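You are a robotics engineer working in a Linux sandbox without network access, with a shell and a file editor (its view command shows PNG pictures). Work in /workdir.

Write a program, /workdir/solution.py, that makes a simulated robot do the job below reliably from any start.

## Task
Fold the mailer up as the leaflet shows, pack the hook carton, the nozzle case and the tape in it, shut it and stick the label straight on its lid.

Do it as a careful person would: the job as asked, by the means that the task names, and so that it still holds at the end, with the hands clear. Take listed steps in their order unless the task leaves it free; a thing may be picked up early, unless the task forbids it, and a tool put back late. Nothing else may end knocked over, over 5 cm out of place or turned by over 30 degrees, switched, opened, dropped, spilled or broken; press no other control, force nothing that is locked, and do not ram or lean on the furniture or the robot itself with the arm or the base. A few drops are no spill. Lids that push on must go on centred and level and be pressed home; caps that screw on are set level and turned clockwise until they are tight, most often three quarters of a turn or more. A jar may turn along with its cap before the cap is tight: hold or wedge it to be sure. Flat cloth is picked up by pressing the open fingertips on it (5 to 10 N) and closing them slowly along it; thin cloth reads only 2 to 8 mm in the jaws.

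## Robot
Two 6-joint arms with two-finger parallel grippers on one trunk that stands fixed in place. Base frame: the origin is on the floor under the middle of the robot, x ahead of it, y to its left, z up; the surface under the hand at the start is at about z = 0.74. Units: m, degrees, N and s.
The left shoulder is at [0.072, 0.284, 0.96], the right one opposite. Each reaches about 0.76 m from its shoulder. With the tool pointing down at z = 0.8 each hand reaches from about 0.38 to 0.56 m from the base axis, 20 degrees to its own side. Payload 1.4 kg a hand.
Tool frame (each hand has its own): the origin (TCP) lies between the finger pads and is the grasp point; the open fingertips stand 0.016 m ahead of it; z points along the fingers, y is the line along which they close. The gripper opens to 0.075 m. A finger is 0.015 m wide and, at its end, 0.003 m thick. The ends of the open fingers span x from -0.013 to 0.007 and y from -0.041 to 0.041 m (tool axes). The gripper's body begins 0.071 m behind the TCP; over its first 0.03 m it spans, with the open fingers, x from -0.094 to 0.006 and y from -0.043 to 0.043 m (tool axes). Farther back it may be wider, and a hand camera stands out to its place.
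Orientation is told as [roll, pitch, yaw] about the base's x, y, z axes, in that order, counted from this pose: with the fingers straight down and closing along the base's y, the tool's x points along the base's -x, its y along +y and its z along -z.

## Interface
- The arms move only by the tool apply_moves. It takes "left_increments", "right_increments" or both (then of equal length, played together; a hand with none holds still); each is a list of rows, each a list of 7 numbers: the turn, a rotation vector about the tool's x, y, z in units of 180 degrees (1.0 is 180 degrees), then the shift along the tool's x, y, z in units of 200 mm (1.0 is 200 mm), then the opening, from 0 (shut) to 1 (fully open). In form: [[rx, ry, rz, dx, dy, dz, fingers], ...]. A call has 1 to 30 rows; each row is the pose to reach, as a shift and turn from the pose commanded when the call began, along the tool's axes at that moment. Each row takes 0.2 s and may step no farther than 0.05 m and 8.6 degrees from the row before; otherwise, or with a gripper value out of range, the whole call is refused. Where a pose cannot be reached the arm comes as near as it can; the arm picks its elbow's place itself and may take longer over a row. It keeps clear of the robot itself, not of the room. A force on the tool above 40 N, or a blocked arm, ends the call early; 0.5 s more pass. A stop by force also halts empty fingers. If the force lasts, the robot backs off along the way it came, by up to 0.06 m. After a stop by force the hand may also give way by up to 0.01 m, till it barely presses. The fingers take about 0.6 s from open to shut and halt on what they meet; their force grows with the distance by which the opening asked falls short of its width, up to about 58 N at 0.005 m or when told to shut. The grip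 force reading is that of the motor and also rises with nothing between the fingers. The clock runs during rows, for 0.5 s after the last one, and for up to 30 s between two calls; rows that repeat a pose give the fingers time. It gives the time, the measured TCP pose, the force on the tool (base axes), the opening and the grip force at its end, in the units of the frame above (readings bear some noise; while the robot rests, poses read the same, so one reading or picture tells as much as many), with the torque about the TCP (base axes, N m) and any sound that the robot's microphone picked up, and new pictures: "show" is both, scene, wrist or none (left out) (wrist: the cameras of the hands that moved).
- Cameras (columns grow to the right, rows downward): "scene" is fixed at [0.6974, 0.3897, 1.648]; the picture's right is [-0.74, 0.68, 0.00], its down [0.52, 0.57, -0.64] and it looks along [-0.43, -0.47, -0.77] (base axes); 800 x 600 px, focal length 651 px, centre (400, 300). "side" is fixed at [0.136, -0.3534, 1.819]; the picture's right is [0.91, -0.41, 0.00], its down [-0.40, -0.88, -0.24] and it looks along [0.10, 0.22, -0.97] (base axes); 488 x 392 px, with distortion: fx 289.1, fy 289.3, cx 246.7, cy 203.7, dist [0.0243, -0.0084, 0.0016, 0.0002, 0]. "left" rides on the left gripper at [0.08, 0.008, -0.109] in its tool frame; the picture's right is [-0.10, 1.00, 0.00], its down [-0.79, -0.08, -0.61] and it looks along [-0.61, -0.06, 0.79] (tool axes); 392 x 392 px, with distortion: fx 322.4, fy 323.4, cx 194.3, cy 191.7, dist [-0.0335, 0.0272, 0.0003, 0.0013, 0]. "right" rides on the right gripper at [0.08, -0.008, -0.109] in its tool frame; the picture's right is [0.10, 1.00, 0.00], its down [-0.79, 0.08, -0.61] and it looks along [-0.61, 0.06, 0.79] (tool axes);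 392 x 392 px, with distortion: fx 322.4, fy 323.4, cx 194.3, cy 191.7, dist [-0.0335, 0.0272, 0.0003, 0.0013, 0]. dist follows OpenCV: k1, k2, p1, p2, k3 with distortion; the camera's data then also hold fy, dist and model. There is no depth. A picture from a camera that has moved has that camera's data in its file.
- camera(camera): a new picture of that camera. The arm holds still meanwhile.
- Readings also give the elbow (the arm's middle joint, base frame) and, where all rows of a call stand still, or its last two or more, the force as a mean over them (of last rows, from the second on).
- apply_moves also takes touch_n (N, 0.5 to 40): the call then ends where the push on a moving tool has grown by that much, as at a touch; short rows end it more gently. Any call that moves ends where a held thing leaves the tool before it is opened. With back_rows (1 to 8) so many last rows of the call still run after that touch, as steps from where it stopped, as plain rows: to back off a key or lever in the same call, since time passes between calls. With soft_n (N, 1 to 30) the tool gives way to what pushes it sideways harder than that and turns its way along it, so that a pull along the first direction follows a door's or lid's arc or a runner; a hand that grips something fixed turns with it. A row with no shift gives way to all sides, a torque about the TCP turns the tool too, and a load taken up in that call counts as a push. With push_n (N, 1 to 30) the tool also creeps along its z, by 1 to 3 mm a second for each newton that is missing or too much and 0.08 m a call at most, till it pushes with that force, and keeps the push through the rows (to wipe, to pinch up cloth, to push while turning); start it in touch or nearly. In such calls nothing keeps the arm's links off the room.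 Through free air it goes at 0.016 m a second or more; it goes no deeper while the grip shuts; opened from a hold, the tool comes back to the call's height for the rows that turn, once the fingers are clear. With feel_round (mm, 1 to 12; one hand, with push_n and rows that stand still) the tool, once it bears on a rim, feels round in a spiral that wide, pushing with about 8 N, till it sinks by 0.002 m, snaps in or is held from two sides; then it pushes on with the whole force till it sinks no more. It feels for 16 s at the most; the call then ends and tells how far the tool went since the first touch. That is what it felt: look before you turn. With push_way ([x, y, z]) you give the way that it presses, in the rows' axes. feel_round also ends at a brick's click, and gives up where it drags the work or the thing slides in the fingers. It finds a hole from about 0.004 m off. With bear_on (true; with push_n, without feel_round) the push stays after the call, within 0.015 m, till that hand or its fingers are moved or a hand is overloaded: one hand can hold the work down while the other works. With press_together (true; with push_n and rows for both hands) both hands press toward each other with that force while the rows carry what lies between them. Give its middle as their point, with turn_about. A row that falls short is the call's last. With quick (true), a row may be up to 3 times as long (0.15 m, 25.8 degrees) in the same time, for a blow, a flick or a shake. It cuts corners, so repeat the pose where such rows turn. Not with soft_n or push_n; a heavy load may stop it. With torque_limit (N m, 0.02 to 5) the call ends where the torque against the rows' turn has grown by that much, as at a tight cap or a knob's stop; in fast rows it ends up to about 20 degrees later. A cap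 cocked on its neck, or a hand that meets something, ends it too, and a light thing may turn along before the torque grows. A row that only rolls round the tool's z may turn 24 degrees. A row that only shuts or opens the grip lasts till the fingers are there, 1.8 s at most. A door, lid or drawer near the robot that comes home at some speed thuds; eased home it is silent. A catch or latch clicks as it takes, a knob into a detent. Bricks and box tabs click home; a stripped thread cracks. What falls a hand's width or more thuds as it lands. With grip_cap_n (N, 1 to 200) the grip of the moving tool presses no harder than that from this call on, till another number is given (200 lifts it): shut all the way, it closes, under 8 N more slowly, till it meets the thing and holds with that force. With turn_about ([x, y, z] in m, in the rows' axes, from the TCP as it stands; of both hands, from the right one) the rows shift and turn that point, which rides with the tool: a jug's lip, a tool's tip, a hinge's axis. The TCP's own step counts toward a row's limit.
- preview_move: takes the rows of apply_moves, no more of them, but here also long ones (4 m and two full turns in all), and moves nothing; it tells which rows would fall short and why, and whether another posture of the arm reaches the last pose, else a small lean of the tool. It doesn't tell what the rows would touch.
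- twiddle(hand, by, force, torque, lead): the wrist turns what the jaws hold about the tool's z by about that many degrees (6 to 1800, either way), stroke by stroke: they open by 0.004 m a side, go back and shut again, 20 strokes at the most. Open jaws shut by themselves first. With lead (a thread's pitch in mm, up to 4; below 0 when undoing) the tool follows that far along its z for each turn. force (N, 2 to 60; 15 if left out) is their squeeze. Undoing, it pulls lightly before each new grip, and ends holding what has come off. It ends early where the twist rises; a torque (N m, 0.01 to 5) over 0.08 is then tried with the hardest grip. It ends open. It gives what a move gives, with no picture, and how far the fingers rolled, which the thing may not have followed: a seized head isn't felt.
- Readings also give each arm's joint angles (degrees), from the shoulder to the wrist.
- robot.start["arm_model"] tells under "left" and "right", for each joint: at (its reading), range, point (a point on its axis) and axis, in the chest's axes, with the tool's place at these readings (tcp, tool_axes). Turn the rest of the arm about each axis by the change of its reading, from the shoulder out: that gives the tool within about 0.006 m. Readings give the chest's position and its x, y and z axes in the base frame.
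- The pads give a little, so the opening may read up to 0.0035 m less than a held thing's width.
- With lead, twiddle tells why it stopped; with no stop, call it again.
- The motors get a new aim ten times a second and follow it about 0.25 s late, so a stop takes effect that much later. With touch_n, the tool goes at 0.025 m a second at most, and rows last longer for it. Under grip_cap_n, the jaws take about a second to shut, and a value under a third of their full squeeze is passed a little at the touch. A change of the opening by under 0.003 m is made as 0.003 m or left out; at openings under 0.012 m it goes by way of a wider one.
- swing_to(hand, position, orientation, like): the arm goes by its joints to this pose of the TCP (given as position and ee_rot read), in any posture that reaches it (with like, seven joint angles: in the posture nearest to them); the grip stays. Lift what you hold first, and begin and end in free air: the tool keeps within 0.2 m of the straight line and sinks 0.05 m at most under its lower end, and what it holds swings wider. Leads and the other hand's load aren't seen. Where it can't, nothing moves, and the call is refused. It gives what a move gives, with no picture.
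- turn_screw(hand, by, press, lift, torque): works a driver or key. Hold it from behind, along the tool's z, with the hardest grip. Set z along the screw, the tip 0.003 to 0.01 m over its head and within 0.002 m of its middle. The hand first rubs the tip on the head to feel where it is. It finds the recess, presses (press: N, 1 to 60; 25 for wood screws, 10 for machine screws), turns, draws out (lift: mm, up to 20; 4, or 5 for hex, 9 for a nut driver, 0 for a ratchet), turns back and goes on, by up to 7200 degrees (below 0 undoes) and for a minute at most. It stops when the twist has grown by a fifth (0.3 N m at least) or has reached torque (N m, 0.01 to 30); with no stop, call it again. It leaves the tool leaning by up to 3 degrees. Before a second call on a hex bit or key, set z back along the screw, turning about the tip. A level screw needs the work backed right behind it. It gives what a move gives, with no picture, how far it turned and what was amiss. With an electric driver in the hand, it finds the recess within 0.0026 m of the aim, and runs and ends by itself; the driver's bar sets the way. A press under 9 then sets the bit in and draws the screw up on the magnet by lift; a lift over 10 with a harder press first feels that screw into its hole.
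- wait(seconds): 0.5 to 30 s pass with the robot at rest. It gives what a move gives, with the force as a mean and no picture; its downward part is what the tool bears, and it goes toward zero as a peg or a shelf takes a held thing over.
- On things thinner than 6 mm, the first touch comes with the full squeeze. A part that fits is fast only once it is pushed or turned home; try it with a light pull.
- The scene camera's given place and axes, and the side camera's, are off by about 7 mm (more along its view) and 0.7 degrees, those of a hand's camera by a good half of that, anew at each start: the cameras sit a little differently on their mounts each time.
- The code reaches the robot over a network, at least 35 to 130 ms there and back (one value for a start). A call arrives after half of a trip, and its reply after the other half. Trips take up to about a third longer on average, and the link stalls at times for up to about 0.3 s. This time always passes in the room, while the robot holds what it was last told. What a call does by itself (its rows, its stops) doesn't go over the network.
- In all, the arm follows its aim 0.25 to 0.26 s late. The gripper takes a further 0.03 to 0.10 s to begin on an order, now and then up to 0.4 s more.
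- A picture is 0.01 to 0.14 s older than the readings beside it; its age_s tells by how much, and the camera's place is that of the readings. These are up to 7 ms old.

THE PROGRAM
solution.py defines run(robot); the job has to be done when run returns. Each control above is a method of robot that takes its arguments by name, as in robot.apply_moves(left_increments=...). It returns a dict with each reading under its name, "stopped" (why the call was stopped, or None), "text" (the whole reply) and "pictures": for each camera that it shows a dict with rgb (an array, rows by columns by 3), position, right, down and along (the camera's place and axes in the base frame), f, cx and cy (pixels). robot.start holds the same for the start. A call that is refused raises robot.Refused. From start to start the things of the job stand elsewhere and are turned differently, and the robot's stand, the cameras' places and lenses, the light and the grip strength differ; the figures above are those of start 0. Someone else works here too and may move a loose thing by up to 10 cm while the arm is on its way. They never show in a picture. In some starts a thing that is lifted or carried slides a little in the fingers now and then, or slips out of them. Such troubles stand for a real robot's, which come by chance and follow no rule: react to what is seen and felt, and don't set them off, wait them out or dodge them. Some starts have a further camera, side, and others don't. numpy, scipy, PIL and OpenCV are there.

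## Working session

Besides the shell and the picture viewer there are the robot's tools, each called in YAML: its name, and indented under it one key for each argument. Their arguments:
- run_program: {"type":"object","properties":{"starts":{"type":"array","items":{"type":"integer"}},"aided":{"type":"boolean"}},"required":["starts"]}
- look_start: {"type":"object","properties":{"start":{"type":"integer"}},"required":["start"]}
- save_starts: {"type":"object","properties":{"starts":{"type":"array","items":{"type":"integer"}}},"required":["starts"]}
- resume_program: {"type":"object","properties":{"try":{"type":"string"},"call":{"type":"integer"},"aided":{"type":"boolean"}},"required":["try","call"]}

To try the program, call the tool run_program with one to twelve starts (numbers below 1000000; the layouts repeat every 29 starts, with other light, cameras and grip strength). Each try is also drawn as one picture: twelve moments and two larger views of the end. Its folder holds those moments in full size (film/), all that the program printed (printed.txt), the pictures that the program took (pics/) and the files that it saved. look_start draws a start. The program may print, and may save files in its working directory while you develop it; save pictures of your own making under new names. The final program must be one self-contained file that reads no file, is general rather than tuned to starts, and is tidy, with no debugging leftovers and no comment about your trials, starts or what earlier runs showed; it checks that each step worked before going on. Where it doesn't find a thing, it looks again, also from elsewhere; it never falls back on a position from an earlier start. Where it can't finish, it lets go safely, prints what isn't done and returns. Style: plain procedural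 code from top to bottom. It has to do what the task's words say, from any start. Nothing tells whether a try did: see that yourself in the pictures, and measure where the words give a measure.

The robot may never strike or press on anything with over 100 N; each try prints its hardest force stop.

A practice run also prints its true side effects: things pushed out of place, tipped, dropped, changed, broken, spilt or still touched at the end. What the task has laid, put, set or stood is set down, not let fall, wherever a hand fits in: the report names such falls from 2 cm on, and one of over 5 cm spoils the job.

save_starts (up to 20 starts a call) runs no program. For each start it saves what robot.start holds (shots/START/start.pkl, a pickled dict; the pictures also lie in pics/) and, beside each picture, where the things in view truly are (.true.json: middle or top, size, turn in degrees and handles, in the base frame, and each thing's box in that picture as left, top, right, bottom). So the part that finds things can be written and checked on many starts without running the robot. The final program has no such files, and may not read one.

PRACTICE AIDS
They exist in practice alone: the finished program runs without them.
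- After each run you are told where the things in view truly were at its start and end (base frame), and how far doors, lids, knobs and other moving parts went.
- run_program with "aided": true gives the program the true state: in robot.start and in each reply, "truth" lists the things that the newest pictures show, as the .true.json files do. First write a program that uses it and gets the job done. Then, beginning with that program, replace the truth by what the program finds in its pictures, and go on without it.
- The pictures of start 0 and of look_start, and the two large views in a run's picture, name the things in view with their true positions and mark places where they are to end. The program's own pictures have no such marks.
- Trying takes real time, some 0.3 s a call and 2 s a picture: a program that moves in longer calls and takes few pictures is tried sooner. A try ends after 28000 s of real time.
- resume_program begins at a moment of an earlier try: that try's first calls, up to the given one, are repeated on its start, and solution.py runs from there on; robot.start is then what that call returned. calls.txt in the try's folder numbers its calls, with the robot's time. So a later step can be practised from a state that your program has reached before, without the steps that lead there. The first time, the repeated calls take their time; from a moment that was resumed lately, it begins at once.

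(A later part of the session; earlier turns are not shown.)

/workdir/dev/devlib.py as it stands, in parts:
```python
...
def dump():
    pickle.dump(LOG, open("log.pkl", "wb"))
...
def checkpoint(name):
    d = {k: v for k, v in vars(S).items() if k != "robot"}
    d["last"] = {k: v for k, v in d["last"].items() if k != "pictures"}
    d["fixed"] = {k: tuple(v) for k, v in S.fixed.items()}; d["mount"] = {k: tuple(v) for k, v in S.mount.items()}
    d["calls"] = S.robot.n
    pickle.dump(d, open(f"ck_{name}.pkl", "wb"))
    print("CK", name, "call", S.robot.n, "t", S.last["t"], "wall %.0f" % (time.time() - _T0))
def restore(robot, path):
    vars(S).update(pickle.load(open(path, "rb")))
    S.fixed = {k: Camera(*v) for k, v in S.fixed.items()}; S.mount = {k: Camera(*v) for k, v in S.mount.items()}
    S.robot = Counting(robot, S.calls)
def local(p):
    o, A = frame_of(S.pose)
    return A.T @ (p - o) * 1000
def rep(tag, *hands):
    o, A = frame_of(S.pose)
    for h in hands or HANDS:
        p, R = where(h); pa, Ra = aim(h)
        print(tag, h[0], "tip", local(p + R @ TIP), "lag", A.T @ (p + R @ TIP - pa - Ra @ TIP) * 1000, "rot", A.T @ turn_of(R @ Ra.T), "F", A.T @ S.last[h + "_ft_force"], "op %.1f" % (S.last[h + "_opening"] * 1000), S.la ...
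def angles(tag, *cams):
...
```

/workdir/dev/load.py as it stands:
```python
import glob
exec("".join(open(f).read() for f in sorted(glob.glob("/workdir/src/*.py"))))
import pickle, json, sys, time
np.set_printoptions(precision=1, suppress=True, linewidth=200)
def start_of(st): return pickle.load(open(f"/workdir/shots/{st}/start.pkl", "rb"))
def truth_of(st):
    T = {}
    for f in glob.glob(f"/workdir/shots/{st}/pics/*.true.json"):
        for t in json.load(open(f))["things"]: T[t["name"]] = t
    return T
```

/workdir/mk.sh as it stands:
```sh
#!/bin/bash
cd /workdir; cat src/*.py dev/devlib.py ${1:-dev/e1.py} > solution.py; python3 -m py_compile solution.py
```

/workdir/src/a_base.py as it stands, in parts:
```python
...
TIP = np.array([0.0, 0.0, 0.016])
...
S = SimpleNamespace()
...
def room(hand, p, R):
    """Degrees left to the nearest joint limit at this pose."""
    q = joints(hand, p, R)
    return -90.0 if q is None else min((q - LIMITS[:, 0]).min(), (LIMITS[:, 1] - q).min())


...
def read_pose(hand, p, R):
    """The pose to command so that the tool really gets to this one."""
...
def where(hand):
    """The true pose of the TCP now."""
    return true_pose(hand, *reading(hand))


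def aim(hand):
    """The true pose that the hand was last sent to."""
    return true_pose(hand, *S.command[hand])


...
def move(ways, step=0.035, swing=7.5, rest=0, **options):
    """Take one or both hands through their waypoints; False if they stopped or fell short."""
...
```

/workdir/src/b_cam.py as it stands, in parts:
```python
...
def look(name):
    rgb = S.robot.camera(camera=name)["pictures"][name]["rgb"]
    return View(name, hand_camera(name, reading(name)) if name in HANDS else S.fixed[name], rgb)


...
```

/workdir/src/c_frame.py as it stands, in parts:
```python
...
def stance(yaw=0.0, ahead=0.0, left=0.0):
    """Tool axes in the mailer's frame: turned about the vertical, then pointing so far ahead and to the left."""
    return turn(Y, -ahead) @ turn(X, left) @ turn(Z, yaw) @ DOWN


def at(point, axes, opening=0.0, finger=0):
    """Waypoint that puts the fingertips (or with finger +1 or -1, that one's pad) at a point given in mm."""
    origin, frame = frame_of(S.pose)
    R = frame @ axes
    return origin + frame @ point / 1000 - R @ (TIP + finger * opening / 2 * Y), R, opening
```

View /workdir/v/a.png

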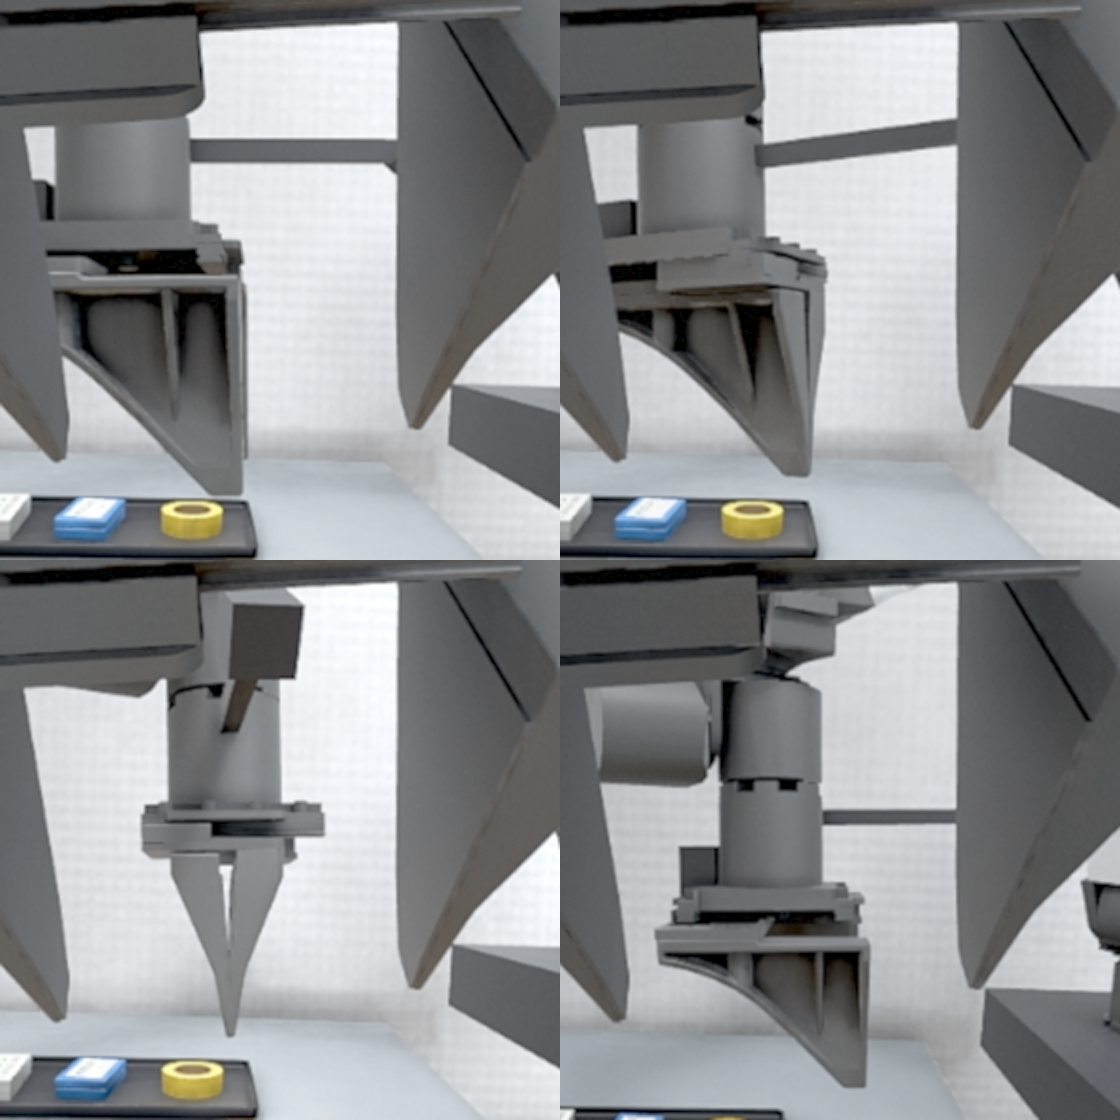

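```bash
cd /workdir; cat > dev/e1.py <<'E'
def side_stance(s, yaw=0, ahead=0, out=0):
    return stance(s * yaw, ahead, -s * out)
def rooms(tag, hand, way):
    print(tag, "room", [round(room(hand, *read_pose(hand, *w[:2]))) for w in way]); return way
def run(robot):
    restore(robot, "/workdir/runs/007_start28/ck_cal.pkl")
    H = side_stance(1, -90, 12, 15)
    move({"left": rooms("hold", "left", [at([-35, 45, 60], H, 0), at([-35, 45, 15], H, 0)])}, rest=1)
    move({"left": [at([-35, 45, -2], H, 0)]}, step=0.005, rest=1); rep("hold", "left")
    R = side_stance(-1, 0, 20, 8); u = 181; e = 138
    w = lambda v, z: at([u, -v, z], R, 0.04, -1)
    move({"right": rooms("wing", "right", [w(e + 3, 60), w(e + 3, 12)])}, rest=1)
    move({"right": [w(e + 3, 0.5)]}, step=0.004, rest=1); rep("down", "right")
    move({"right": [w(e - 4, 1), w(e - 9, 1.5)]}, step=0.004, rest=1); rep("push", "right")
    move({"right": [w(e - 9, 10), w(e - 11, 20), w(e - 14, 32), w(e - 18, 44)]}, step=0.004, rest=1); rep("lift", "right"); angles("lift", "right", "scene")
    move({"right": [w(150, 44)]}); angles("off", "right", "scene")
    checkpoint("a")
    R = side_stance(-1, 0, 0, 52)
    def arc(a, r, v, off=3.5):
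        c, s = np.cos(np.radians(a)), np.sin(np.radians(a))
        return at([54 + r * c + off * s, -v, max(3, 1.5 + r * s - off * c)], R, 0)
    move({"right": rooms("scoop", "right", [at([160, -155, 40], R, 0), at([160, -145, 3], R, 0), arc(0, 106, 115)])}, step=0.01); rep("under", "right"); angles("under", "right", "scene")
    for way in ([(10, 106, 112), (20, 104, 110), (30, 102, 108)], [(40, 98, 105), (50, 94, 102), (60, 90, 100)], [(70, 86, 97), (80, 82, 95), (90, 80, 92)], [(95, 65, 80), (100, 52, 75)], [(110, 52, 75), (120, 52, 75)], [(130, 52, 75), (140, 52, 75)], [(150, 52, 75), (160, 52, 75), (170, 52, 75)]):
        move({"right": rooms("swing", "right", [arc(*x) for x in way])}, step=0.012); rep("a%d" % way[-1][0], "right", "left"); angles("a%d" % way[-1][0], "scene")
    move({"right": [arc(a, 52, 75) for a in range(170, 99, -10)] + [at([90, -160, 70], R, 0)]}, step=0.015); angles("off", "scene", "side")
    checkpoint("b")
    dump()
E
./mk.sh
```

```text
(no output)
```

resume_program:
  try: "007_start28"
  call: 32
  aided: true

```text
start 28: the program ran to its end; ended at 74 s after 31 calls; force stops 0; side effects: order box is still touched; picture: runs/017_start28/film.png
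truly, at the start (base frame, m): mailer middle [0.33, 0.002, 0.741], turned -86.0 degrees; hook carton middle [0.574, -0.285, 0.752], turned -83.0 degrees; mailer inside top [0.334, 0.002, 0.743], turned -86.0 degrees; nozzle case middle [0.494, -0.289, 0.752], turned -93.0 degrees; tape middle [0.414, -0.293, 0.752], turned 93.0 degrees; label middle [0.349, 0.374, 0.815], turned -88.0 degrees; mailer left outer wall middle [0.321, 0.127, 0.741], turned to -0.0 degrees (shut 90.0, open 0.0); mailer left wall top middle [0.319, 0.163, 0.741], turned to 0.0 degrees (shut 90.0, open 0.0); mailer left back ear middle [0.407, 0.121, 0.741], turned to 0.0 degrees (shut 90.0, open 0.0); mailer left front ear middle [0.237, 0.109, 0.741], turned to -0.0 degrees (shut 90.0, open 0.0); mailer left inner wall middle [0.316, 0.198, 0.741], turned to 0.0 degrees (shut 90.0, open 0.0); mailer back wall middle [0.416, 0.007, 0.741], turned to -0.0 degrees (shut 90.0, open 0.0); mailer front wall middle [0.244, -0.004, 0.741], turned to 0.0 degrees (shut 90.0, open 0.0); mailer left lid wing middle [0.494, 0.119, 0.741], turned to 0.0 degrees (shut 90.0, open 0.0); mailer lid middle [0.501, 0.013, 0.741], turned to -0.0 degrees (shut 90.0, open 0.0); mailer right outer wall middle [0.338, -0.124, 0.741], turned to -0.0 degrees (shut 90.0, open 0.0)
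truly, at the end (base frame, m): mailer middle [0.331, 0.002, 0.741], turned -85.0 degrees; hook carton middle [0.574, -0.285, 0.752], turned -83.0 degrees; mailer inside top [0.335, 0.003, 0.743], turned -85.0 degrees; nozzle case middle [0.494, -0.289, 0.752], turned -93.0 degrees; tape middle [0.414, -0.293, 0.752], turned 93.0 degrees; label middle [0.349, 0.374, 0.815], turned -88.0 degrees; mailer front wall middle [0.245, -0.005, 0.742], turned to 0.0 degrees (shut 90.0, open 0.0); mailer left front ear middle [0.237, 0.109, 0.742], turned to 0.0 degrees (shut 90.0, open 0.0); mailer left outer wall middle [0.321, 0.128, 0.742], turned to 0.0 degrees (shut 90.0, open 0.0); mailer right back ear middle [0.425, -0.104, 0.742], turned to 0.0 degrees (shut 90.0, open 0.0); mailer right wall top middle [0.344, -0.159, 0.742], turned to -0.0 degrees (shut 90.0, open 0.0); mailer right inner wall middle [0.347, -0.194, 0.742], turned to -0.0 degrees (shut 90.0, open 0.0); mailer left wall top middle [0.318, 0.164, 0.742], turned to -0.0 degrees (shut 90.0, open 0.0); mailer right outer wall middle [0.341, -0.123, 0.742], turned to 0.0 degrees (shut 90.0, open 0.0); mailer back wall middle [0.417, 0.009, 0.742], turned to -0.0 degrees (shut 90.0, open 0.0); mailer right lid wing middle [0.511, -0.09, 0.742], turned to -0.0 degrees (shut 90.0, open 0.0)
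truly, parts that move: mailer left outer wall turns from 90 (shut) to 0 (open) degrees: -0 at the start, -0 to -0 on the way, 0 at the end; mailer left wall top turns from 90 (shut) to 0 (open) degrees: 0 at the start, 0 to 0 on the way, -0 at the end; mailer left back ear turns from 90 (shut) to 0 (open) degrees: 0 at the start, 0 to 0 on the way, 0 at the end; mailer left front ear turns from 90 (shut) to 0 (open) degrees: -0 at the start, -0 to -0 on the way, 0 at the end; mailer left inner wall turns from 90 (shut) to 0 (open) degrees: 0 at the start, 0 to 0 on the way, -0 at the end; mailer back wall turns from 90 (shut) to 0 (open) degrees: -0 at the start, -0 to -0 on the way, -0 at the end; mailer front wall turns from 90 (shut) to 0 (open) degrees: 0 at the start, 0 to 0 on the way, 0 at the end; mailer left lid wing turns from 90 (shut) to 0 (open) degrees: 0 at the start, 0 to 0 on the way, 0 at the end
120.7    5.1] lag [-0.5  0.5  2. ] rot [0.  0.1 0. ] F [-2.7 -0.4  0.8] op 39.9 
push r tip [ 180.6 -114.7    4.8] lag [ 0.6 -5.5  0.7] rot [-1.1 -0.1 -0. ] F [-2.6 -2.5  0.6] op 40.2 
lift r tip [ 180.2 -100.7   45.6] lag [ 0.1 -0.5 -1. ] rot [-0.1  0.1  0.2] F [ 3.   0.4 -0.5] op 39.9 
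lift TRUE (array([330.,   2., 741.]), 4.0, 0) 
off TRUE (array([330.,   2., 741.]), 4.0, 0) 
CK a call 43 t 56.1 wall 27
scoop room [34, 37, 39]
under r tip [ 160.2 -115.8    4.5] lag [ 0.2 -0.8  1.5] rot [ 0.2  0.2 -0.1] F [ 7.4 -2.1 -1.4] op 0.0 
under TRUE (array([331.,   2., 741.]), 5.0, 0) 
swing room [39, 39, 39]
a30 r tip [ 142.7 -107.5   49.7] lag [-1.4  0.5  0.3] rot [0.3 0.2 0.2] F [ 6.3 -0.9 -1. ] op 0.0 
a30 l tip [-34.8  46.4   4.5] lag [0.2 1.4 6.5] rot [ 0.5 -0.2  0.1] F [-4.5  3.  23.2] op 0.0 
a30 TRUE (array([331.,   2., 741.]), 5.0, 0) 
swing room [39, 39, 39]
a60 r tip [102.2 -99.4  78.1] lag [0.2 0.6 0.4] rot [0.1 0.3 0.3] F [ 5.6 -0.6 -2.7] op 0.0 
a60 l tip [-34.7  46.4   4.5] lag [0.3 1.4 6.5] rot [ 0.5 -0.2  0.1] F [-5.9  2.8 23. ] op 0.0 
a60 TRUE (array([331.,   2., 741.]), 5.0, 0) 
swing room [39, 40, 40]
a90 r tip [ 57.6 -91.4  81.6] lag [0.1 0.6 0.1] rot [-0.1  0.3 -0.1] F [ 4.8  0.3 -2.6] op 0.0 
a90 l tip [-34.7  46.4   4.5] lag [0.3 1.4 6.5] rot [ 0.6 -0.2  0.1] F [-6.   3.2 24.3] op 0.0 
a90 TRUE (array([331.,   2., 741.]), 5.0, 0) 
swing room [40, 40]
a100 r tip [ 48.6 -75.3  54.7] lag [ 0.2 -0.3  1.4] rot [ 0.1 -0.2  0.3] F [ 0.1 -0.3  2.2] op 0.0 
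a100 l tip [-34.7  46.4   4.5] lag [0.3 1.4 6.5] rot [ 0.5 -0.2  0.1] F [-5.2  2.4 23.4] op 0.0 
a100 TRUE (array([331.,   2., 741.]), 5.0, 0) 
swing room [40, 40]
a120 r tip [ 30.7 -75.3  49.2] lag [-0.4 -0.3  0.9] rot [0.1 0.1 0.2] F [ 2.4 -0.4 -1.1] op 0.0 
a120 l tip [-34.6  46.4   4.5] lag [0.4 1.4 6.5] rot [ 0.5 -0.3  0.2] F [-5.4  1.6 22.9] op 0.0 
a120 TRUE (array([331.,   2., 741.]), 5.0, 0) 
swing room [40, 40]
a140 r tip [ 15.1 -74.4  37.6] lag [-1.3  0.6  0. ] rot [0.1 0.  0.3] F [ 2.8 -0.5  0.5] op 0.0 
a140 l tip [-34.5  46.4   4.5] lag [0.5 1.4 6.5] rot [ 0.5 -0.3  0.2] F [-5.5  2.2 23.6] op 0.0 
a140 TRUE (array([331.,   2., 741.]), 5.0, 0) 
swing room [40, 40, 40]
a170 r tip [  3.8 -75.2  14.9] lag [ 0.4 -0.2  0.9] rot [ 0.2 -0.1  0.4] F [ 0.4 -1.4  0.8] op 0.0 
a170 l tip [-34.5  46.4   4.5] lag [0.5 1.4 6.5] rot [ 0.5 -0.3  0.2] F [-5.   2.3 22.9] op 0.0 
a170 TRUE (array([331.,   2., 741.]), 5.0, 0) 
off TRUE (array([331.,   2., 741.]), 5.0, 0) 
CK b call 63 t 74.1 wall 61
```

```bash
cd /workdir; head -8 runs/017_start28/printed.txt; python3 dev/show.py 017 "range(0,6)" 430 3
```

```text
hold room [49, 46]
hold l tip [-35.7  46.2   4.7] lag [-0.7  1.2  6.7] rot [0.5 0.  0.1] F [-5.7  3.5 23.2] op 0.0 
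wing room [55, 58]
down r tip [ 179.5 -120.7    5.1] lag [-0.5  0.5  2. ] rot [0.  0.1 0. ] F [-2.7 -0.4  0.8] op 39.9 
push r tip [ 180.6 -114.7    4.8] lag [ 0.6 -5.5  0.7] rot [-1.1 -0.1 -0. ] F [-2.6 -2.5  0.6] op 40.2 
lift r tip [ 180.2 -100.7   45.6] lag [ 0.1 -0.5 -1. ] rot [-0.1  0.1  0.2] F [ 3.   0.4 -0.5] op 39.9 
lift TRUE (array([330.,   2., 741.]), 4.0, 0) 
off TRUE (array([330.,   2., 741.]), 4.0, 0) 
```

View /workdir/v/a.png

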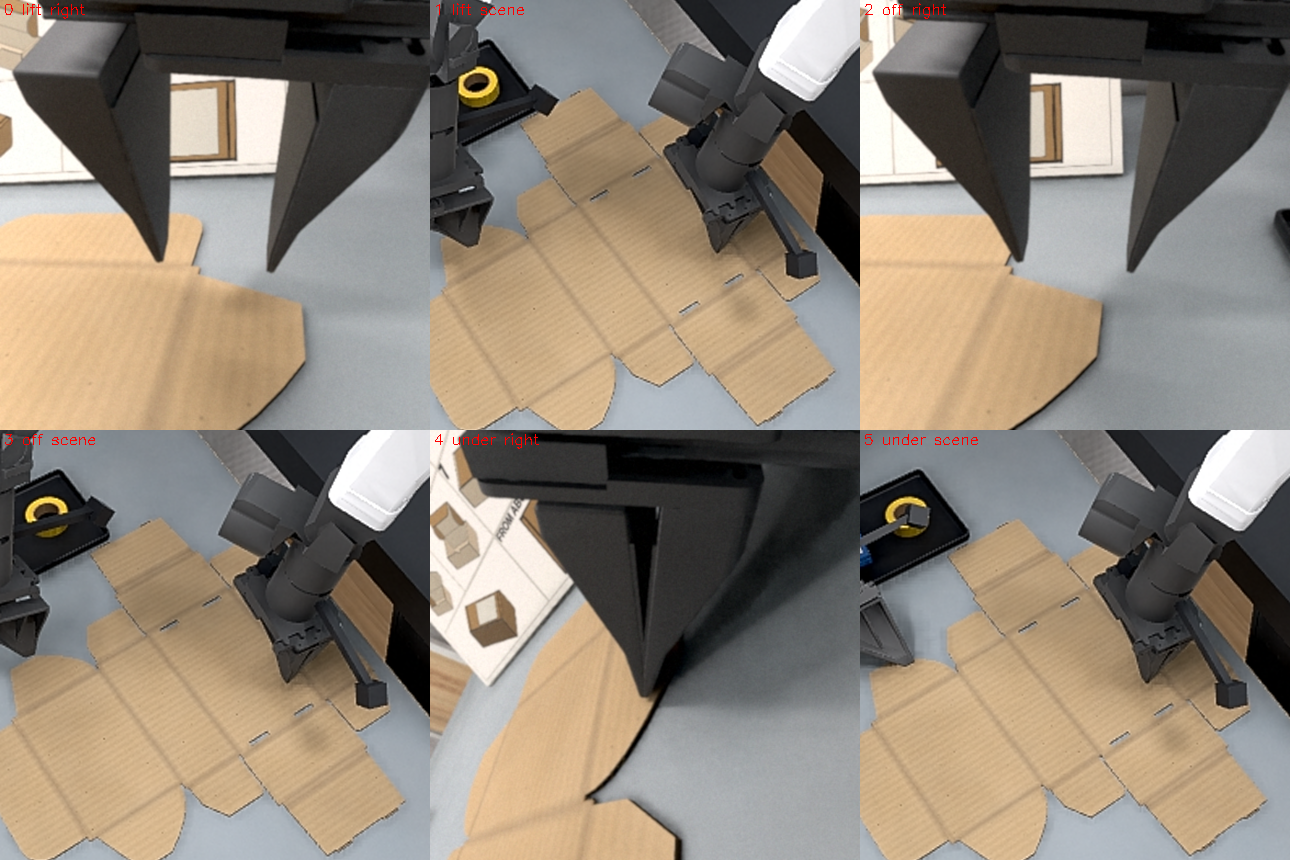

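```bash
cd /workdir; cat > dev/e1.py <<'E'
def side_stance(s, yaw=0, ahead=0, out=0):
    return stance(s * yaw, ahead, -s * out)
def lowest(R, finger, opening):
    c = np.array([[x, finger * (opening / 2 * 1000 + t), 0] for x in (-6, 7) for t in (0, 2.5)])
    return (c @ R.T)[:, 2].min() - (R @ [0, finger * opening * 500, 0])[2]
def run(robot):
    restore(robot, "/workdir/runs/007_start28/ck_cal.pkl")
    H = side_stance(1, -90, 5, 20)
    move({"left": [at([70, 55, 60], H, 0.06), at([70, 55, 15], H, 0.06)]}, rest=1)
    move({"left": [at([70, 55, -2], H, 0.06)]}, step=0.005, rest=1); rep("hold", "left")
    u = 80; e = 139.5
    for yaw, ahead, out, op, finger, z, push in [
        (0, 0, 8, 0.04, -1, -1.5, 12), (0, 0, 8, 0.04, -1, -1.5, 6), (0, 0, 8, 0.04, -1, 0.5, 6), (0, 20, 8, 0.04, -1, -1.5, 6), (0, 20, 8, 0.04, -1, -1.5, 12),
        (0, 0, 15, 0.03, -1, -1.5, 8), (0, 0, 0, 0, 1, -1.5, 8), (0, 0, 15, 0, 1, -1.5, 8), (0, 0, 30, 0, 1, -1.5, 8), (0, 0, 50, 0, 1, -1.5, 8), (0, 20, 30, 0, 1, -1.5, 8),
        (90, 0, 15, 0, 1, -1.5, 8), (90, 0, 30, 0, 1, -1.5, 8), (0, 0, 8, 0.04, -1, -3, 12)]:
        R = side_stance(-1, yaw, ahead, out)
        low = min(lowest(R, finger, op), lowest(R, -finger, op) if op == 0 else 9)
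        lead = 0 if op else (2.5 if yaw == 0 else 7) * np.cos(np.radians(out))
        w = lambda v, z: at([u, -v - lead, z - low], R, op, finger)
        move({"right": [w(e + 3, 30), w(e + 3, 8)]})
        move({"right": [w(e + 3, z)]}, step=0.004); f0 = S.last["right_ft_force"][2]
        move({"right": [w(e - push, z + 1)]}, step=0.004)
        p, Rn = where("right"); pa, Ra = aim("right"); lag = local(p + Rn @ TIP) - local(pa + Ra @ TIP); f1 = S.last["right_ft_force"]
        move({"right": [w(e - push, 10)]}, step=0.004)
        look("right"); T = {t["name"]: t for t in S.truth}
        print((yaw, ahead, out, op, finger, z, push), "fz", f0, "lag", lag, f1, "ear", T.get("mailer right back ear", {}).get("now"), T["mailer"]["centre"], T["mailer"]["yaw"])
        move({"right": [w(e + 5, 10)]})
    dump()
E
./mk.sh
```

```text
(no output)
```

resume_program:
  try: "007_start28"
  call: 32
  aided: true

```text
start 28: the program ran to its end; ended at 132 s after 86 calls; force stops 0; side effects: order box is still touched; picture: runs/018_start28/film.png
truly, at the start (base frame, m): mailer middle [0.33, 0.002, 0.741], turned -86.0 degrees; hook carton middle [0.574, -0.285, 0.752], turned -83.0 degrees; mailer inside top [0.334, 0.002, 0.743], turned -86.0 degrees; nozzle case middle [0.494, -0.289, 0.752], turned -93.0 degrees; tape middle [0.414, -0.293, 0.752], turned 93.0 degrees; label middle [0.349, 0.374, 0.815], turned -88.0 degrees; mailer left outer wall middle [0.321, 0.127, 0.741], turned to -0.0 degrees (shut 90.0, open 0.0); mailer left wall top middle [0.319, 0.163, 0.741], turned to 0.0 degrees (shut 90.0, open 0.0); mailer left back ear middle [0.407, 0.121, 0.741], turned to 0.0 degrees (shut 90.0, open 0.0); mailer left front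 ear middle [0.237, 0.109, 0.741], turned to -0.0 degrees (shut 90.0, open 0.0); mailer left inner wall middle [0.316, 0.198, 0.741], turned to 0.0 degrees (shut 90.0, open 0.0); mailer back wall middle [0.416, 0.007, 0.741], turned to -0.0 degrees (shut 90.0, open 0.0); mailer front wall middle [0.244, -0.004, 0.741], turned to 0.0 degrees (shut 90.0, open 0.0); mailer left lid wing middle [0.494, 0.119, 0.741], turned to 0.0 degrees (shut 90.0, open 0.0); mailer lid middle [0.501, 0.013, 0.741], turned to -0.0 degrees (shut 90.0, open 0.0); mailer right outer wall middle [0.338, -0.124, 0.741], turned to -0.0 degrees (shut 90.0, open 0.0)
truly, at the end (base frame, m): mailer middle [0.33, 0.001, 0.741], turned -86.0 degrees; hook carton middle [0.574, -0.285, 0.752], turned -83.0 degrees; mailer inside top [0.334, 0.001, 0.743], turned -86.0 degrees; nozzle case middle [0.494, -0.289, 0.752], turned -93.0 degrees; tape middle [0.414, -0.293, 0.752], turned 93.0 degrees; label middle [0.349, 0.374, 0.815], turned -88.0 degrees; mailer right back ear middle [0.422, -0.107, 0.741], turned to -0.0 degrees (shut 90.0, open 0.0); mailer left back ear middle [0.407, 0.12, 0.741], turned to 0.0 degrees (shut 90.0, open 0.0); mailer back wall middle [0.416, 0.007, 0.741], turned to 0.0 degrees (shut 90.0, open 0.0); mailer right outer wall middle [0.338, -0.125, 0.742], turned to -0.0 degrees (shut 90.0, open 0.0); mailer right wall top middle [0.341, -0.16, 0.742], turned to -0.0 degrees (shut 90.0, open 0.0); mailer right lid wing middle [0.508, -0.093, 0.742], turned to -0.0 degrees (shut 90.0, open 0.0); mailer left outer wall middle [0.321, 0.127, 0.741], turned to 0.0 degrees (shut 90.0, open 0.0); mailer right inner wall middle [0.343, -0.196, 0.742], turned to -0.0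 degrees (shut 90.0, open 0.0); mailer left lid wing middle [0.494, 0.118, 0.741], turned to 0.0 degrees (shut 90.0, open 0.0); mailer lid middle [0.501, 0.012, 0.742], turned to -0.0 degrees (shut 90.0, open 0.0)
truly, parts that move: mailer left outer wall turns from 90 (shut) to 0 (open) degrees: -0 at the start, -0 to -0 on the way, 0 at the end; mailer left wall top turns from 90 (shut) to 0 (open) degrees: 0 at the start, 0 to 0 on the way, 0 at the end; mailer left back ear turns from 90 (shut) to 0 (open) degrees: 0 at the start, 0 to 0 on the way, 0 at the end; mailer left front ear turns from 90 (shut) to 0 (open) degrees: -0 at the start, -0 to -0 on the way, 0 at the end; mailer left inner wall turns from 90 (shut) to 0 (open) degrees: 0 at the start, 0 to 0 on the way, 0 at the end; mailer back wall turns from 90 (shut) to 0 (open) degrees: -0 at the start, -0 to -0 on the way, 0 at the end; mailer front wall turns from 90 (shut) to 0 (open) degrees: 0 at the start, 0 to 0 on the way, -0 at the end; mailer left lid wing turns from 90 (shut) to 0 (open) degrees: 0 at the start, 0 to 0 on the way, 0 at the end
hold l tip [68.5 55.4  6.4] lag [-1.5  0.4  8.4] rot [0.1 0.3 0.1] F [-1.7  2.1 19.5] op 60.0 
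(0, 0, 8, 0.04, -1, -1.5, 12) fz 0.2 lag [-0.3 -8.4 -0.3] [-2.5, -3.8, 1.7] ear 9.6 [0.33, 0.002, 0.741] -86.0
(0, 0, 8, 0.04, -1, -1.5, 6) fz 6.8 lag [ 0.6 -3.5  0.4] [-3.3, -1.9, 1.6] ear 0.7 [0.33, 0.002, 0.741] -86.0
(0, 0, 8, 0.04, -1, 0.5, 6) fz 1.1 lag [-0.2 -3.4  0.2] [-2.3, -2.5, 0.7] ear 0.6 [0.33, 0.001, 0.741] -86.0
(0, 20, 8, 0.04, -1, -1.5, 6) fz 1.0 lag [-0.2 -4.  -0.3] [-1.8, -2.0, 0.6] ear 0.6 [0.33, 0.001, 0.741] -86.0
(0, 20, 8, 0.04, -1, -1.5, 12) fz 0.4 lag [-0.5 -9.2 -0.6] [-1.4, -5.0, 1.5] ear 0.6 [0.33, 0.001, 0.741] -86.0
(0, 0, 15, 0.03, -1, -1.5, 8) fz 1.7 lag [ 0.4 -5.2 -0.4] [-2.0, -3.7, 2.6] ear 0.6 [0.33, 0.001, 0.741] -86.0
(0, 0, 0, 0, 1, -1.5, 8) fz 0.8 lag [ 0.3 -5.4  0.5] [-0.9, -3.1, 0.8] ear 0.2 [0.33, 0.001, 0.741] -86.0
(0, 0, 15, 0, 1, -1.5, 8) fz 1.1 lag [ 1.4 -4.9 -0.3] [-5.3, -4.4, 1.9] ear 1.4 [0.33, 0.001, 0.741] -86.0
(0, 0, 30, 0, 1, -1.5, 8) fz 1.5 lag [-1.1 -4.8 -0.5] [1.0, -4.6, 2.2] ear 1.1 [0.33, 0.001, 0.741] -86.0
(0, 0, 50, 0, 1, -1.5, 8) fz 0.9 lag [ 0.1 -4.6 -1. ] [2.1, -5.2, 0.6] ear 0.3 [0.33, 0.001, 0.741] -86.0
(0, 20, 30, 0, 1, -1.5, 8) fz 0.4 lag [ 0.6 -5.1 -1.3] [3.7, -4.9, 2.0] ear 0.3 [0.33, 0.001, 0.741] -86.0
(90, 0, 15, 0, 1, -1.5, 8) fz 2.0 lag [-0.2 -0.5  0.9] [-1.1, -0.8, 1.1] ear 0.2 [0.33, 0.001, 0.741] -86.0
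(90, 0, 30, 0, 1, -1.5, 8) fz 1.8 lag [-0.7 -0.4  0.3] [1.1, -0.6, -0.9] ear 0.2 [0.33, 0.001, 0.741] -86.0
(0, 0, 8, 0.04, -1, -3, 12) fz 4.6 lag [-0.  -9.   0.8] [-2.0, -5.5, 1.9] ear 9.3 [0.33, 0.001, 0.741] -86.0
```

```bash
cd /workdir; python3 - <<'E'
s=open("dev/e1.py").read()
a=s.index("    for yaw, ahead, out, op, finger, z, push in [")
s=s[:a]+'''    for yaw, ahead, out, op, finger, z, push, zs, step in [
        (0, 0, 8, 0.04, -1, -3, 6, (1, 3, 5, 7), 0.002), (0, 0, 8, 0.04, -1, -3, 12, (1, 3, 5, 7), 0.002), (0, 20, 8, 0.04, -1, -3, 12, (1, 3, 5, 7), 0.002),
        (0, 0, 3, 0.075, -1, -3, 6, (1, 3, 5, 7), 0.002), (0, 0, 8, 0.04, -1, -3, 6, (10,), 0.02), (0, 20, 8, 0.04, -1, -3, 12, (10,), 0.02), (0, 20, 8, 0.04, -1, -3, 20, (10,), 0.004),
        (0, -15, 8, 0.04, -1, -3, 12, (10,), 0.004), (0, 10, 8, 0.04, -1, -3, 12, (10,), 0.004), (0, 0, 15, 0.04, -1, -3, 12, (10,), 0.004), (0, 0, 10, 0, 1, -3, 14, (1, 3, 5, 7), 0.002), (0, 0, 0, 0, 1, -3, 14, (1, 3, 5, 7), 0.002)]:
        R = side_stance(-1, yaw, ahead, out)
        low = min(lowest(R, finger, op), lowest(R, -finger, op) if op == 0 else 9)
        lead = 0 if op else (2.5 if yaw == 0 else 7) * np.cos(np.radians(out))
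        w = lambda v, z: at([u, -v - lead, z - low], R, op, finger)
        def state():
            look("right"); T = {t["name"]: t for t in S.truth}
            p, Rn = where("right"); q = local(p + Rn @ (TIP + finger * op / 2 * Y))
            return "v %.1f z %.1f f %s ear %.1f |" % (-q[1] - lead, q[2] + low, S.last["right_ft_force"][1:], 0.864 * T.get("mailer right back ear", {}).get("now", np.nan))
        move({"right": [w(e + 2, 30), w(e + 2, 8)]})
        move({"right": [w(e + 2, z)]}, step=0.004); out_ = [state()]
        move({"right": [w(e - push, z + 1)]}, step=0.004); out_.append(state())
        for zz in zs:
            move({"right": [w(e - push, zz)]}, step=step); out_.append(state())
        print((yaw, ahead, out, op, finger, z, push, step), "\\n   ", *out_)
        move({"right": [w(e + 5, 10)]})
'''
open("dev/e1.py","w").write(s)
E
./mk.sh
```

```text
(no output)
```

resume_program:
  try: "007_start28"
  call: 32
  aided: true

```text
start 28: the program ran to its end; ended at 135 s after 134 calls; force stops 0; side effects: order box is still touched; picture: runs/019_start28/film.png
truly, at the start (base frame, m): mailer middle [0.33, 0.002, 0.741], turned -86.0 degrees; hook carton middle [0.574, -0.285, 0.752], turned -83.0 degrees; mailer inside top [0.334, 0.002, 0.743], turned -86.0 degrees; nozzle case middle [0.494, -0.289, 0.752], turned -93.0 degrees; tape middle [0.414, -0.293, 0.752], turned 93.0 degrees; label middle [0.349, 0.374, 0.815], turned -88.0 degrees; mailer left outer wall middle [0.321, 0.127, 0.741], turned to -0.0 degrees (shut 90.0, open 0.0); mailer left wall top middle [0.319, 0.163, 0.741], turned to 0.0 degrees (shut 90.0, open 0.0); mailer left back ear middle [0.407, 0.121, 0.741], turned to 0.0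 degrees (shut 90.0, open 0.0); mailer left front ear middle [0.237, 0.109, 0.741], turned to -0.0 degrees (shut 90.0, open 0.0); mailer left inner wall middle [0.316, 0.198, 0.741], turned to 0.0 degrees (shut 90.0, open 0.0); mailer back wall middle [0.416, 0.007, 0.741], turned to -0.0 degrees (shut 90.0, open 0.0); mailer front wall middle [0.244, -0.004, 0.741], turned to 0.0 degrees (shut 90.0, open 0.0); mailer left lid wing middle [0.494, 0.119, 0.741], turned to 0.0 degrees (shut 90.0, open 0.0); mailer lid middle [0.501, 0.013, 0.741], turned to -0.0 degrees (shut 90.0, open 0.0); mailer right outer wall middle [0.338, -0.124, 0.741], turned to -0.0 degrees (shut 90.0, open 0.0)
truly, at the end (base frame, m): mailer middle [0.33, 0.001, 0.741], turned -86.0 degrees; hook carton middle [0.574, -0.285, 0.752], turned -83.0 degrees; mailer inside top [0.334, 0.001, 0.743], turned -86.0 degrees; nozzle case middle [0.494, -0.289, 0.752], turned -93.0 degrees; tape middle [0.414, -0.293, 0.752], turned 93.0 degrees; label middle [0.349, 0.374, 0.815], turned -88.0 degrees; mailer right back ear middle [0.422, -0.107, 0.742], turned to 0.1 degrees (shut 90.0, open 0.0); mailer left back ear middle [0.407, 0.12, 0.741], turned to 0.0 degrees (shut 90.0, open 0.0); mailer back wall middle [0.416, 0.007, 0.741], turned to 0.0 degrees (shut 90.0, open 0.0); mailer right wall top middle [0.341, -0.16, 0.742], turned to -0.0 degrees (shut 90.0, open 0.0); mailer right outer wall middle [0.338, -0.125, 0.742], turned to -0.0 degrees (shut 90.0, open 0.0); mailer right inner wall middle [0.343, -0.196, 0.742], turned to 0.0 degrees (shut 90.0, open 0.0); mailer left outer wall middle [0.321, 0.127, 0.741], turned to 0.0 degrees (shut 90.0, open 0.0); mailer right lid wing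 middle [0.508, -0.093, 0.742], turned to -0.0 degrees (shut 90.0, open 0.0); mailer left lid wing middle [0.494, 0.118, 0.742], turned to 0.0 degrees (shut 90.0, open 0.0); mailer lid middle [0.501, 0.013, 0.742], turned to -0.0 degrees (shut 90.0, open 0.0)
truly, parts that move: mailer left outer wall turns from 90 (shut) to 0 (open) degrees: -0 at the start, -0 to -0 on the way, 0 at the end; mailer left wall top turns from 90 (shut) to 0 (open) degrees: 0 at the start, 0 to 0 on the way, -0 at the end; mailer left back ear turns from 90 (shut) to 0 (open) degrees: 0 at the start, 0 to 0 on the way, 0 at the end; mailer left front ear turns from 90 (shut) to 0 (open) degrees: -0 at the start, -0 to -0 on the way, 0 at the end; mailer left inner wall turns from 90 (shut) to 0 (open) degrees: 0 at the start, 0 to 0 on the way, 0 at the end; mailer back wall turns from 90 (shut) to 0 (open) degrees: -0 at the start, -0 to -0 on the way, 0 at the end; mailer front wall turns from 90 (shut) to 0 (open) degrees: 0 at the start, 0 to 0 on the way, -0 at the end; mailer left lid wing turns from 90 (shut) to 0 (open) degrees: 0 at the start, 0 to 0 on the way, 0 at the end
 | v 137.0 z -0.2 f [-1.6, 1.3] ear -0.0 | v 136.8 z 0.5 f [-0.2, -1.1] ear 0.1 | v 136.8 z 2.1 f [-1.1, -1.1] ear 1.7 | v 137.1 z 4.0 f [-0.5, -1.5] ear 3.5 | v 137.0 z 5.8 f [0.5, -1.3] ear 5.0 |
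(0, 0, 8, 0.04, -1, -3, 12, 0.002) 
    v 142.8 z -0.6 f [-1.0, 3.4] ear 0.7 | v 136.2 z -0.6 f [-4.4, 3.0] ear 0.7 | v 136.1 z 0.8 f [-2.4, 0.2] ear 1.2 | v 136.2 z 1.7 f [-1.6, -1.6] ear 2.0 | v 136.2 z 3.4 f [-2.9, -1.9] ear 3.7 | v 135.9 z 6.0 f [0.6, -3.6] ear 6.1 |
(0, 20, 8, 0.04, -1, -3, 12, 0.002) 
    v 141.4 z -1.3 f [-1.9, 6.1] ear 0.1 | v 136.6 z -0.7 f [-2.4, 1.5] ear 0.1 | v 136.6 z 0.1 f [-2.0, -1.0] ear 0.1 | v 136.7 z 1.8 f [-1.5, -4.2] ear 0.1 | v 131.0 z 4.5 f [-0.1, -1.1] ear 0.0 | v 129.8 z 6.6 f [0.1, -2.1] ear 0.0 |
(0, 0, 3, 0.075, -1, -3, 6, 0.002) 
    v 142.0 z -0.5 f [-1.4, 6.5] ear 0.0 | v 136.6 z 0.2 f [-2.7, 1.1] ear 0.1 | v 136.7 z 0.7 f [-0.7, 1.2] ear 0.1 | v 137.0 z 1.9 f [-2.0, -0.9] ear 1.4 | v 137.1 z 4.2 f [-2.3, -1.0] ear 3.4 | v 135.8 z 6.4 f [1.1, -1.1] ear 0.8 |
(0, 0, 8, 0.04, -1, -3, 6, 0.02) 
    v 141.1 z -0.5 f [-1.7, 3.4] ear 0.8 | v 137.1 z -0.3 f [-2.7, 1.1] ear 0.8 | v 136.7 z 9.2 f [-1.6, -1.3] ear 9.4 |
(0, 20, 8, 0.04, -1, -3, 12, 0.02) 
    v 141.3 z -1.0 f [-1.1, 5.0] ear 0.1 | v 136.8 z -1.0 f [-3.6, 4.2] ear 0.1 | v 130.8 z 9.2 f [-0.4, -3.3] ear 0.1 |
(0, 20, 8, 0.04, -1, -3, 20, 0.004) 
    v 142.4 z -1.3 f [-1.2, 4.7] ear 0.1 | v 135.7 z -0.6 f [-7.2, 4.6] ear 0.2 | v 123.3 z 8.0 f [-0.2, -1.0] ear 1.1 |
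(0, -15, 8, 0.04, -1, -3, 12, 0.004) 
    v 141.6 z -0.0 f [0.7, 5.2] ear 1.1 | v 136.4 z 0.6 f [-4.7, -0.2] ear 1.2 | v 136.3 z 8.1 f [-1.6, -1.3] ear 7.7 |
(0, 10, 8, 0.04, -1, -3, 12, 0.004) 
    v 141.4 z -0.6 f [2.0, 6.7] ear -0.0 | v 136.7 z -0.6 f [-5.3, 2.9] ear 0.0 | v 130.5 z 9.2 f [-0.5, -1.2] ear 0.0 |
(0, 0, 15, 0.04, -1, -3, 12, 0.004) 
    v 141.7 z -0.8 f [0.4, 3.4] ear 0.0 | v 136.6 z -0.7 f [-5.5, 4.3] ear -0.0 | v 136.1 z 8.3 f [-3.8, -2.6] ear 7.9 |
(0, 0, 10, 0, 1, -3, 14, 0.002) 
    v 140.5 z -1.1 f [-1.9, 3.8] ear -0.0 | v 136.1 z -1.1 f [-5.3, 4.4] ear -0.0 | v 136.2 z -0.2 f [-2.5, 1.6] ear -0.0 | v 136.3 z 0.2 f [-3.3, -1.1] ear 0.3 | v 135.9 z 2.1 f [-3.3, -0.7] ear 2.1 | v 136.0 z 3.7 f [-3.4, -1.7] ear 3.6 |
(0, 0, 0, 0, 1, -3, 14, 0.002) 
    v 141.1 z -0.4 f [2.2, 4.3] ear 0.5 | v 136.5 z 0.1 f [-4.5, 3.1] ear 0.8 | v 136.7 z 1.0 f [-4.5, 0.1] ear 1.0 | v 136.9 z 1.6 f [-2.5, -2.0] ear 1.6 | v 136.3 z 3.5 f [-3.6, -1.5] ear 3.5 | v 136.0 z 5.5 f [-3.8, -1.4] ear 5.4 |
```

```bash
cd /workdir; cat > dev/e1.py <<'E'
def side_stance(s, yaw=0, ahead=0, out=0):
    return stance(s * yaw, ahead, -s * out)
def rooms(tag, hand, way):
    r = [round(room(hand, *read_pose(hand, *w[:2]))) for w in way]
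    if min(r) < 8: print(tag, "room", r)
    return way
def run(robot):
    restore(robot, "/workdir/runs/007_start28/ck_cal.pkl")
    H = side_stance(1, -90, 12, 15)
    move({"left": rooms("hold", "left", [at([-35, 45, 60], H, 0), at([-35, 45, 15], H, 0)])}, rest=1)
    move({"left": [at([-35, 45, -1], H, 0)]}, step=0.005, rest=1); rep("hold", "left")
    R = side_stance(-1, 0, -3, 8); u = 82; e = 139.5 + 2.5
    w = lambda v, z: at([u, -v, z], R, 0)
    move({"right": rooms("ear", "right", [w(e + 3, 60), w(e + 3, 12)])})
    move({"right": [w(e + 3, -3), w(e + 3, -3), w(e - 11, -2), w(e - 11, -2), w(e - 11, 8), w(e - 13, 16), w(e - 17, 26), w(e - 22, 33)]}, step=0.004); rep("lift", "right"); angles("lift", "right", "scene")
    R = side_stance(-1, 0, 0, 55)
    def arc(a, r, v, off=3.5):
        c, s = np.cos(np.radians(a)), np.sin(np.radians(a))
        return at([54 + r * c + off * s, -v, max(2, 1.5 + r * s - off * c)], R, 0)
    move({"right": rooms("scoop", "right", [w(150, 35), at([88, -155, 25], R, 0), at([88, -148, 3], R, 0)])})
    move({"right": [arc(0, 34, 128), arc(5, 34, 115), arc(5, 34, 98)]}, step=0.008); rep("under", "right"); angles("under", "right", "scene")
    checkpoint("a")
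    for way in ([(15, 34, 96), (25, 34, 92)], [(30, 35, 84), (40, 35, 84)], [(50, 35, 84), (60, 35, 84)], [(70, 38, 84), (80, 42, 82), (90, 46, 78)], [(100, 50, 75), (110, 52, 75), (120, 52, 75)], [(130, 52, 75), (140, 52, 75)], [(150, 52, 75), (160, 52, 75)]):
        move({"right": rooms("swing", "right", [arc(*x) for x in way])}, step=0.012); rep("a%d" % way[-1][0], "right"); angles("a%d" % way[-1][0], "scene")
    move({"right": [arc(a, 52, 75) for a in range(160, 89, -10)] + [at([90, -170, 40], R, 0)]}, step=0.015); angles("off", "scene", "side")
    checkpoint("b")
    dump()
E
./mk.sh
```

```text
(no output)
```

resume_program:
  try: "007_start28"
  call: 32
  aided: true

```text
start 28: the program ran to its end; ended at 70 s after 27 calls; force stops 0; side effects: order box is still touched; picture: runs/020_start28/film.png
truly, at the start (base frame, m): mailer middle [0.33, 0.002, 0.741], turned -86.0 degrees; hook carton middle [0.574, -0.285, 0.752], turned -83.0 degrees; mailer inside top [0.334, 0.002, 0.743], turned -86.0 degrees; nozzle case middle [0.494, -0.289, 0.752], turned -93.0 degrees; tape middle [0.414, -0.293, 0.752], turned 93.0 degrees; label middle [0.349, 0.374, 0.815], turned -88.0 degrees; mailer left outer wall middle [0.321, 0.127, 0.741], turned to -0.0 degrees (shut 90.0, open 0.0); mailer left wall top middle [0.319, 0.163, 0.741], turned to 0.0 degrees (shut 90.0, open 0.0); mailer left back ear middle [0.407, 0.121, 0.741], turned to 0.0 degrees (shut 90.0, open 0.0); mailer left front ear middle [0.237, 0.109, 0.741], turned to -0.0 degrees (shut 90.0, open 0.0); mailer left inner wall middle [0.316, 0.198, 0.741], turned to 0.0 degrees (shut 90.0, open 0.0); mailer back wall middle [0.416, 0.007, 0.741], turned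 to -0.0 degrees (shut 90.0, open 0.0); mailer front wall middle [0.244, -0.004, 0.741], turned to 0.0 degrees (shut 90.0, open 0.0); mailer left lid wing middle [0.494, 0.119, 0.741], turned to 0.0 degrees (shut 90.0, open 0.0); mailer lid middle [0.501, 0.013, 0.741], turned to -0.0 degrees (shut 90.0, open 0.0); mailer right outer wall middle [0.338, -0.124, 0.741], turned to -0.0 degrees (shut 90.0, open 0.0)
truly, at the end (base frame, m): mailer middle [0.332, 0.005, 0.741], turned -84.0 degrees; hook carton middle [0.574, -0.285, 0.752], turned -83.0 degrees; mailer inside top [0.336, 0.005, 0.743], turned -84.0 degrees; nozzle case middle [0.494, -0.289, 0.752], turned -93.0 degrees; tape middle [0.414, -0.293, 0.752], turned 93.0 degrees; label middle [0.349, 0.374, 0.815], turned -88.0 degrees; mailer front wall middle [0.247, -0.004, 0.742], turned to 0.0 degrees (shut 90.0, open 0.0); mailer left front ear middle [0.236, 0.109, 0.742], turned to 0.0 degrees (shut 90.0, open 0.0); mailer left outer wall middle [0.32, 0.13, 0.742], turned to 0.0 degrees (shut 90.0, open 0.0); mailer right back ear middle [0.429, -0.1, 0.742], turned to 0.0 degrees (shut 90.0, open 0.0); mailer right inner wall middle [0.353, -0.192, 0.742], turned to -0.0 degrees (shut 90.0, open 0.0); mailer right wall top middle [0.349, -0.156, 0.742], turned to 0.0 degrees (shut 90.0, open 0.0); mailer right outer wall middle [0.345, -0.121, 0.742], turned to -0.0 degrees (shut 90.0, open 0.0); mailer left wall top middle [0.316, 0.166, 0.742], turned to -0.0 degrees (shut 90.0, open 0.0); mailer right lid wing middle [0.514, -0.083, 0.742], turned to 0.0 degrees (shut 90.0, open 0.0); mailer back wall middle [0.419, 0.013, 0.741], turned to -0.0 degrees (shut 90.0, open 0.0)
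truly, parts that move: mailer left outer wall turns from 90 (shut) to 0 (open) degrees: -0 at the start, -0 to -0 on the way, 0 at the end; mailer left wall top turns from 90 (shut) to 0 (open) degrees: 0 at the start, 0 to 0 on the way, -0 at the end; mailer left back ear turns from 90 (shut) to 0 (open) degrees: 0 at the start, 0 to 0 on the way, 0 at the end; mailer left front ear turns from 90 (shut) to 0 (open) degrees: -0 at the start, -0 to -0 on the way, 0 at the end; mailer left inner wall turns from 90 (shut) to 0 (open) degrees: 0 at the start, 0 to 0 on the way, 0 at the end; mailer back wall turns from 90 (shut) to 0 (open) degrees: -0 at the start, -0 to -0 on the way, -0 at the end; mailer front wall turns from 90 (shut) to 0 (open) degrees: 0 at the start, 0 to 0 on the way, 0 at the end; mailer left lid wing turns from 90 (shut) to 0 (open) degrees: 0 at the start, 0 to 0 on the way, 0 at the end
hold l tip [-35.7  45.9   5. ] lag [-0.7  0.9  6. ] rot [0.4 0.1 0.1] F [-4.7  3.  19.2] op 0.0 
lift r tip [  81.  -121.5   31.5] lag [-1.  -1.5 -1.5] rot [-0.4  0.   0.2] F [ 0.5 -0.8 -1.8] op 0.0 
lift TRUE (array([330.,   2., 741.]), 4.0, 0) 
under r tip [ 88.9 -99.4   3.6] lag [ 0.7 -1.4  1.6] rot [ 0.1  0.2 -0.1] F [ 2.7 -1.3 -0.6] op 0.0 
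under TRUE (array([332.,   5., 741.]), 6.0, 0) 
CK a call 42 t 57.7 wall 33
a25 r tip [ 86.2 -91.3  12.7] lag [-0.1  0.7 -0. ] rot [0.1 0.2 0.2] F [ 5.1  0.4 -2.4] op 0.0 
a25 TRUE (array([332.,   5., 741.]), 6.0, 0) 
a40 r tip [ 83.  -84.5  21.3] lag [-0.  -0.5  0. ] rot [0.  0.3 0.2] F [ 4.3 -1.  -3.2] op 0.0 
a40 TRUE (array([332.,   5., 741.]), 6.0, 0) 
a60 r tip [ 73.9 -84.2  29.9] lag [-0.6 -0.2 -0.2] rot [0.  0.4 0.2] F [ 3.6 -0.8 -1.4] op 0.0 
a60 TRUE (array([332.,   5., 741.]), 6.0, 0) 
a90 r tip [ 56.6 -78.2  47.1] lag [-0.9 -0.2 -0.4] rot [ 0.2 -0.1 -0.1] F [ 2.3 -0.4 -2. ] op 0.0 
a90 TRUE (array([332.,   5., 741.]), 6.0, 0) 
a120 r tip [ 30.9 -75.3  48.8] lag [-0.1 -0.3  0.5] rot [ 0.2 -0.  -0. ] F [ 3.5 -0.3 -3.3] op 0.0 
a120 TRUE (array([332.,   5., 741.]), 6.0, 0) 
a140 r tip [ 15.7 -75.   38.2] lag [-0.7 -0.   0.6] rot [ 0.2 -0.2  0.1] F [ 0.7 -0.6  0.1] op 0.0 
a140 TRUE (array([332.,   5., 741.]), 6.0, 0) 
a160 r tip [  5.4 -74.6  24.4] lag [-0.9  0.4  1.9] rot [ 0.3 -0.1  0. ] F [ 1.  -1.2  0.5] op 0.0 
a160 TRUE (array([332.,   5., 741.]), 6.0, 0) 
off TRUE (array([332.,   5., 741.]), 6.0, 0) 
CK b call 59 t 69.6 wall 58
```

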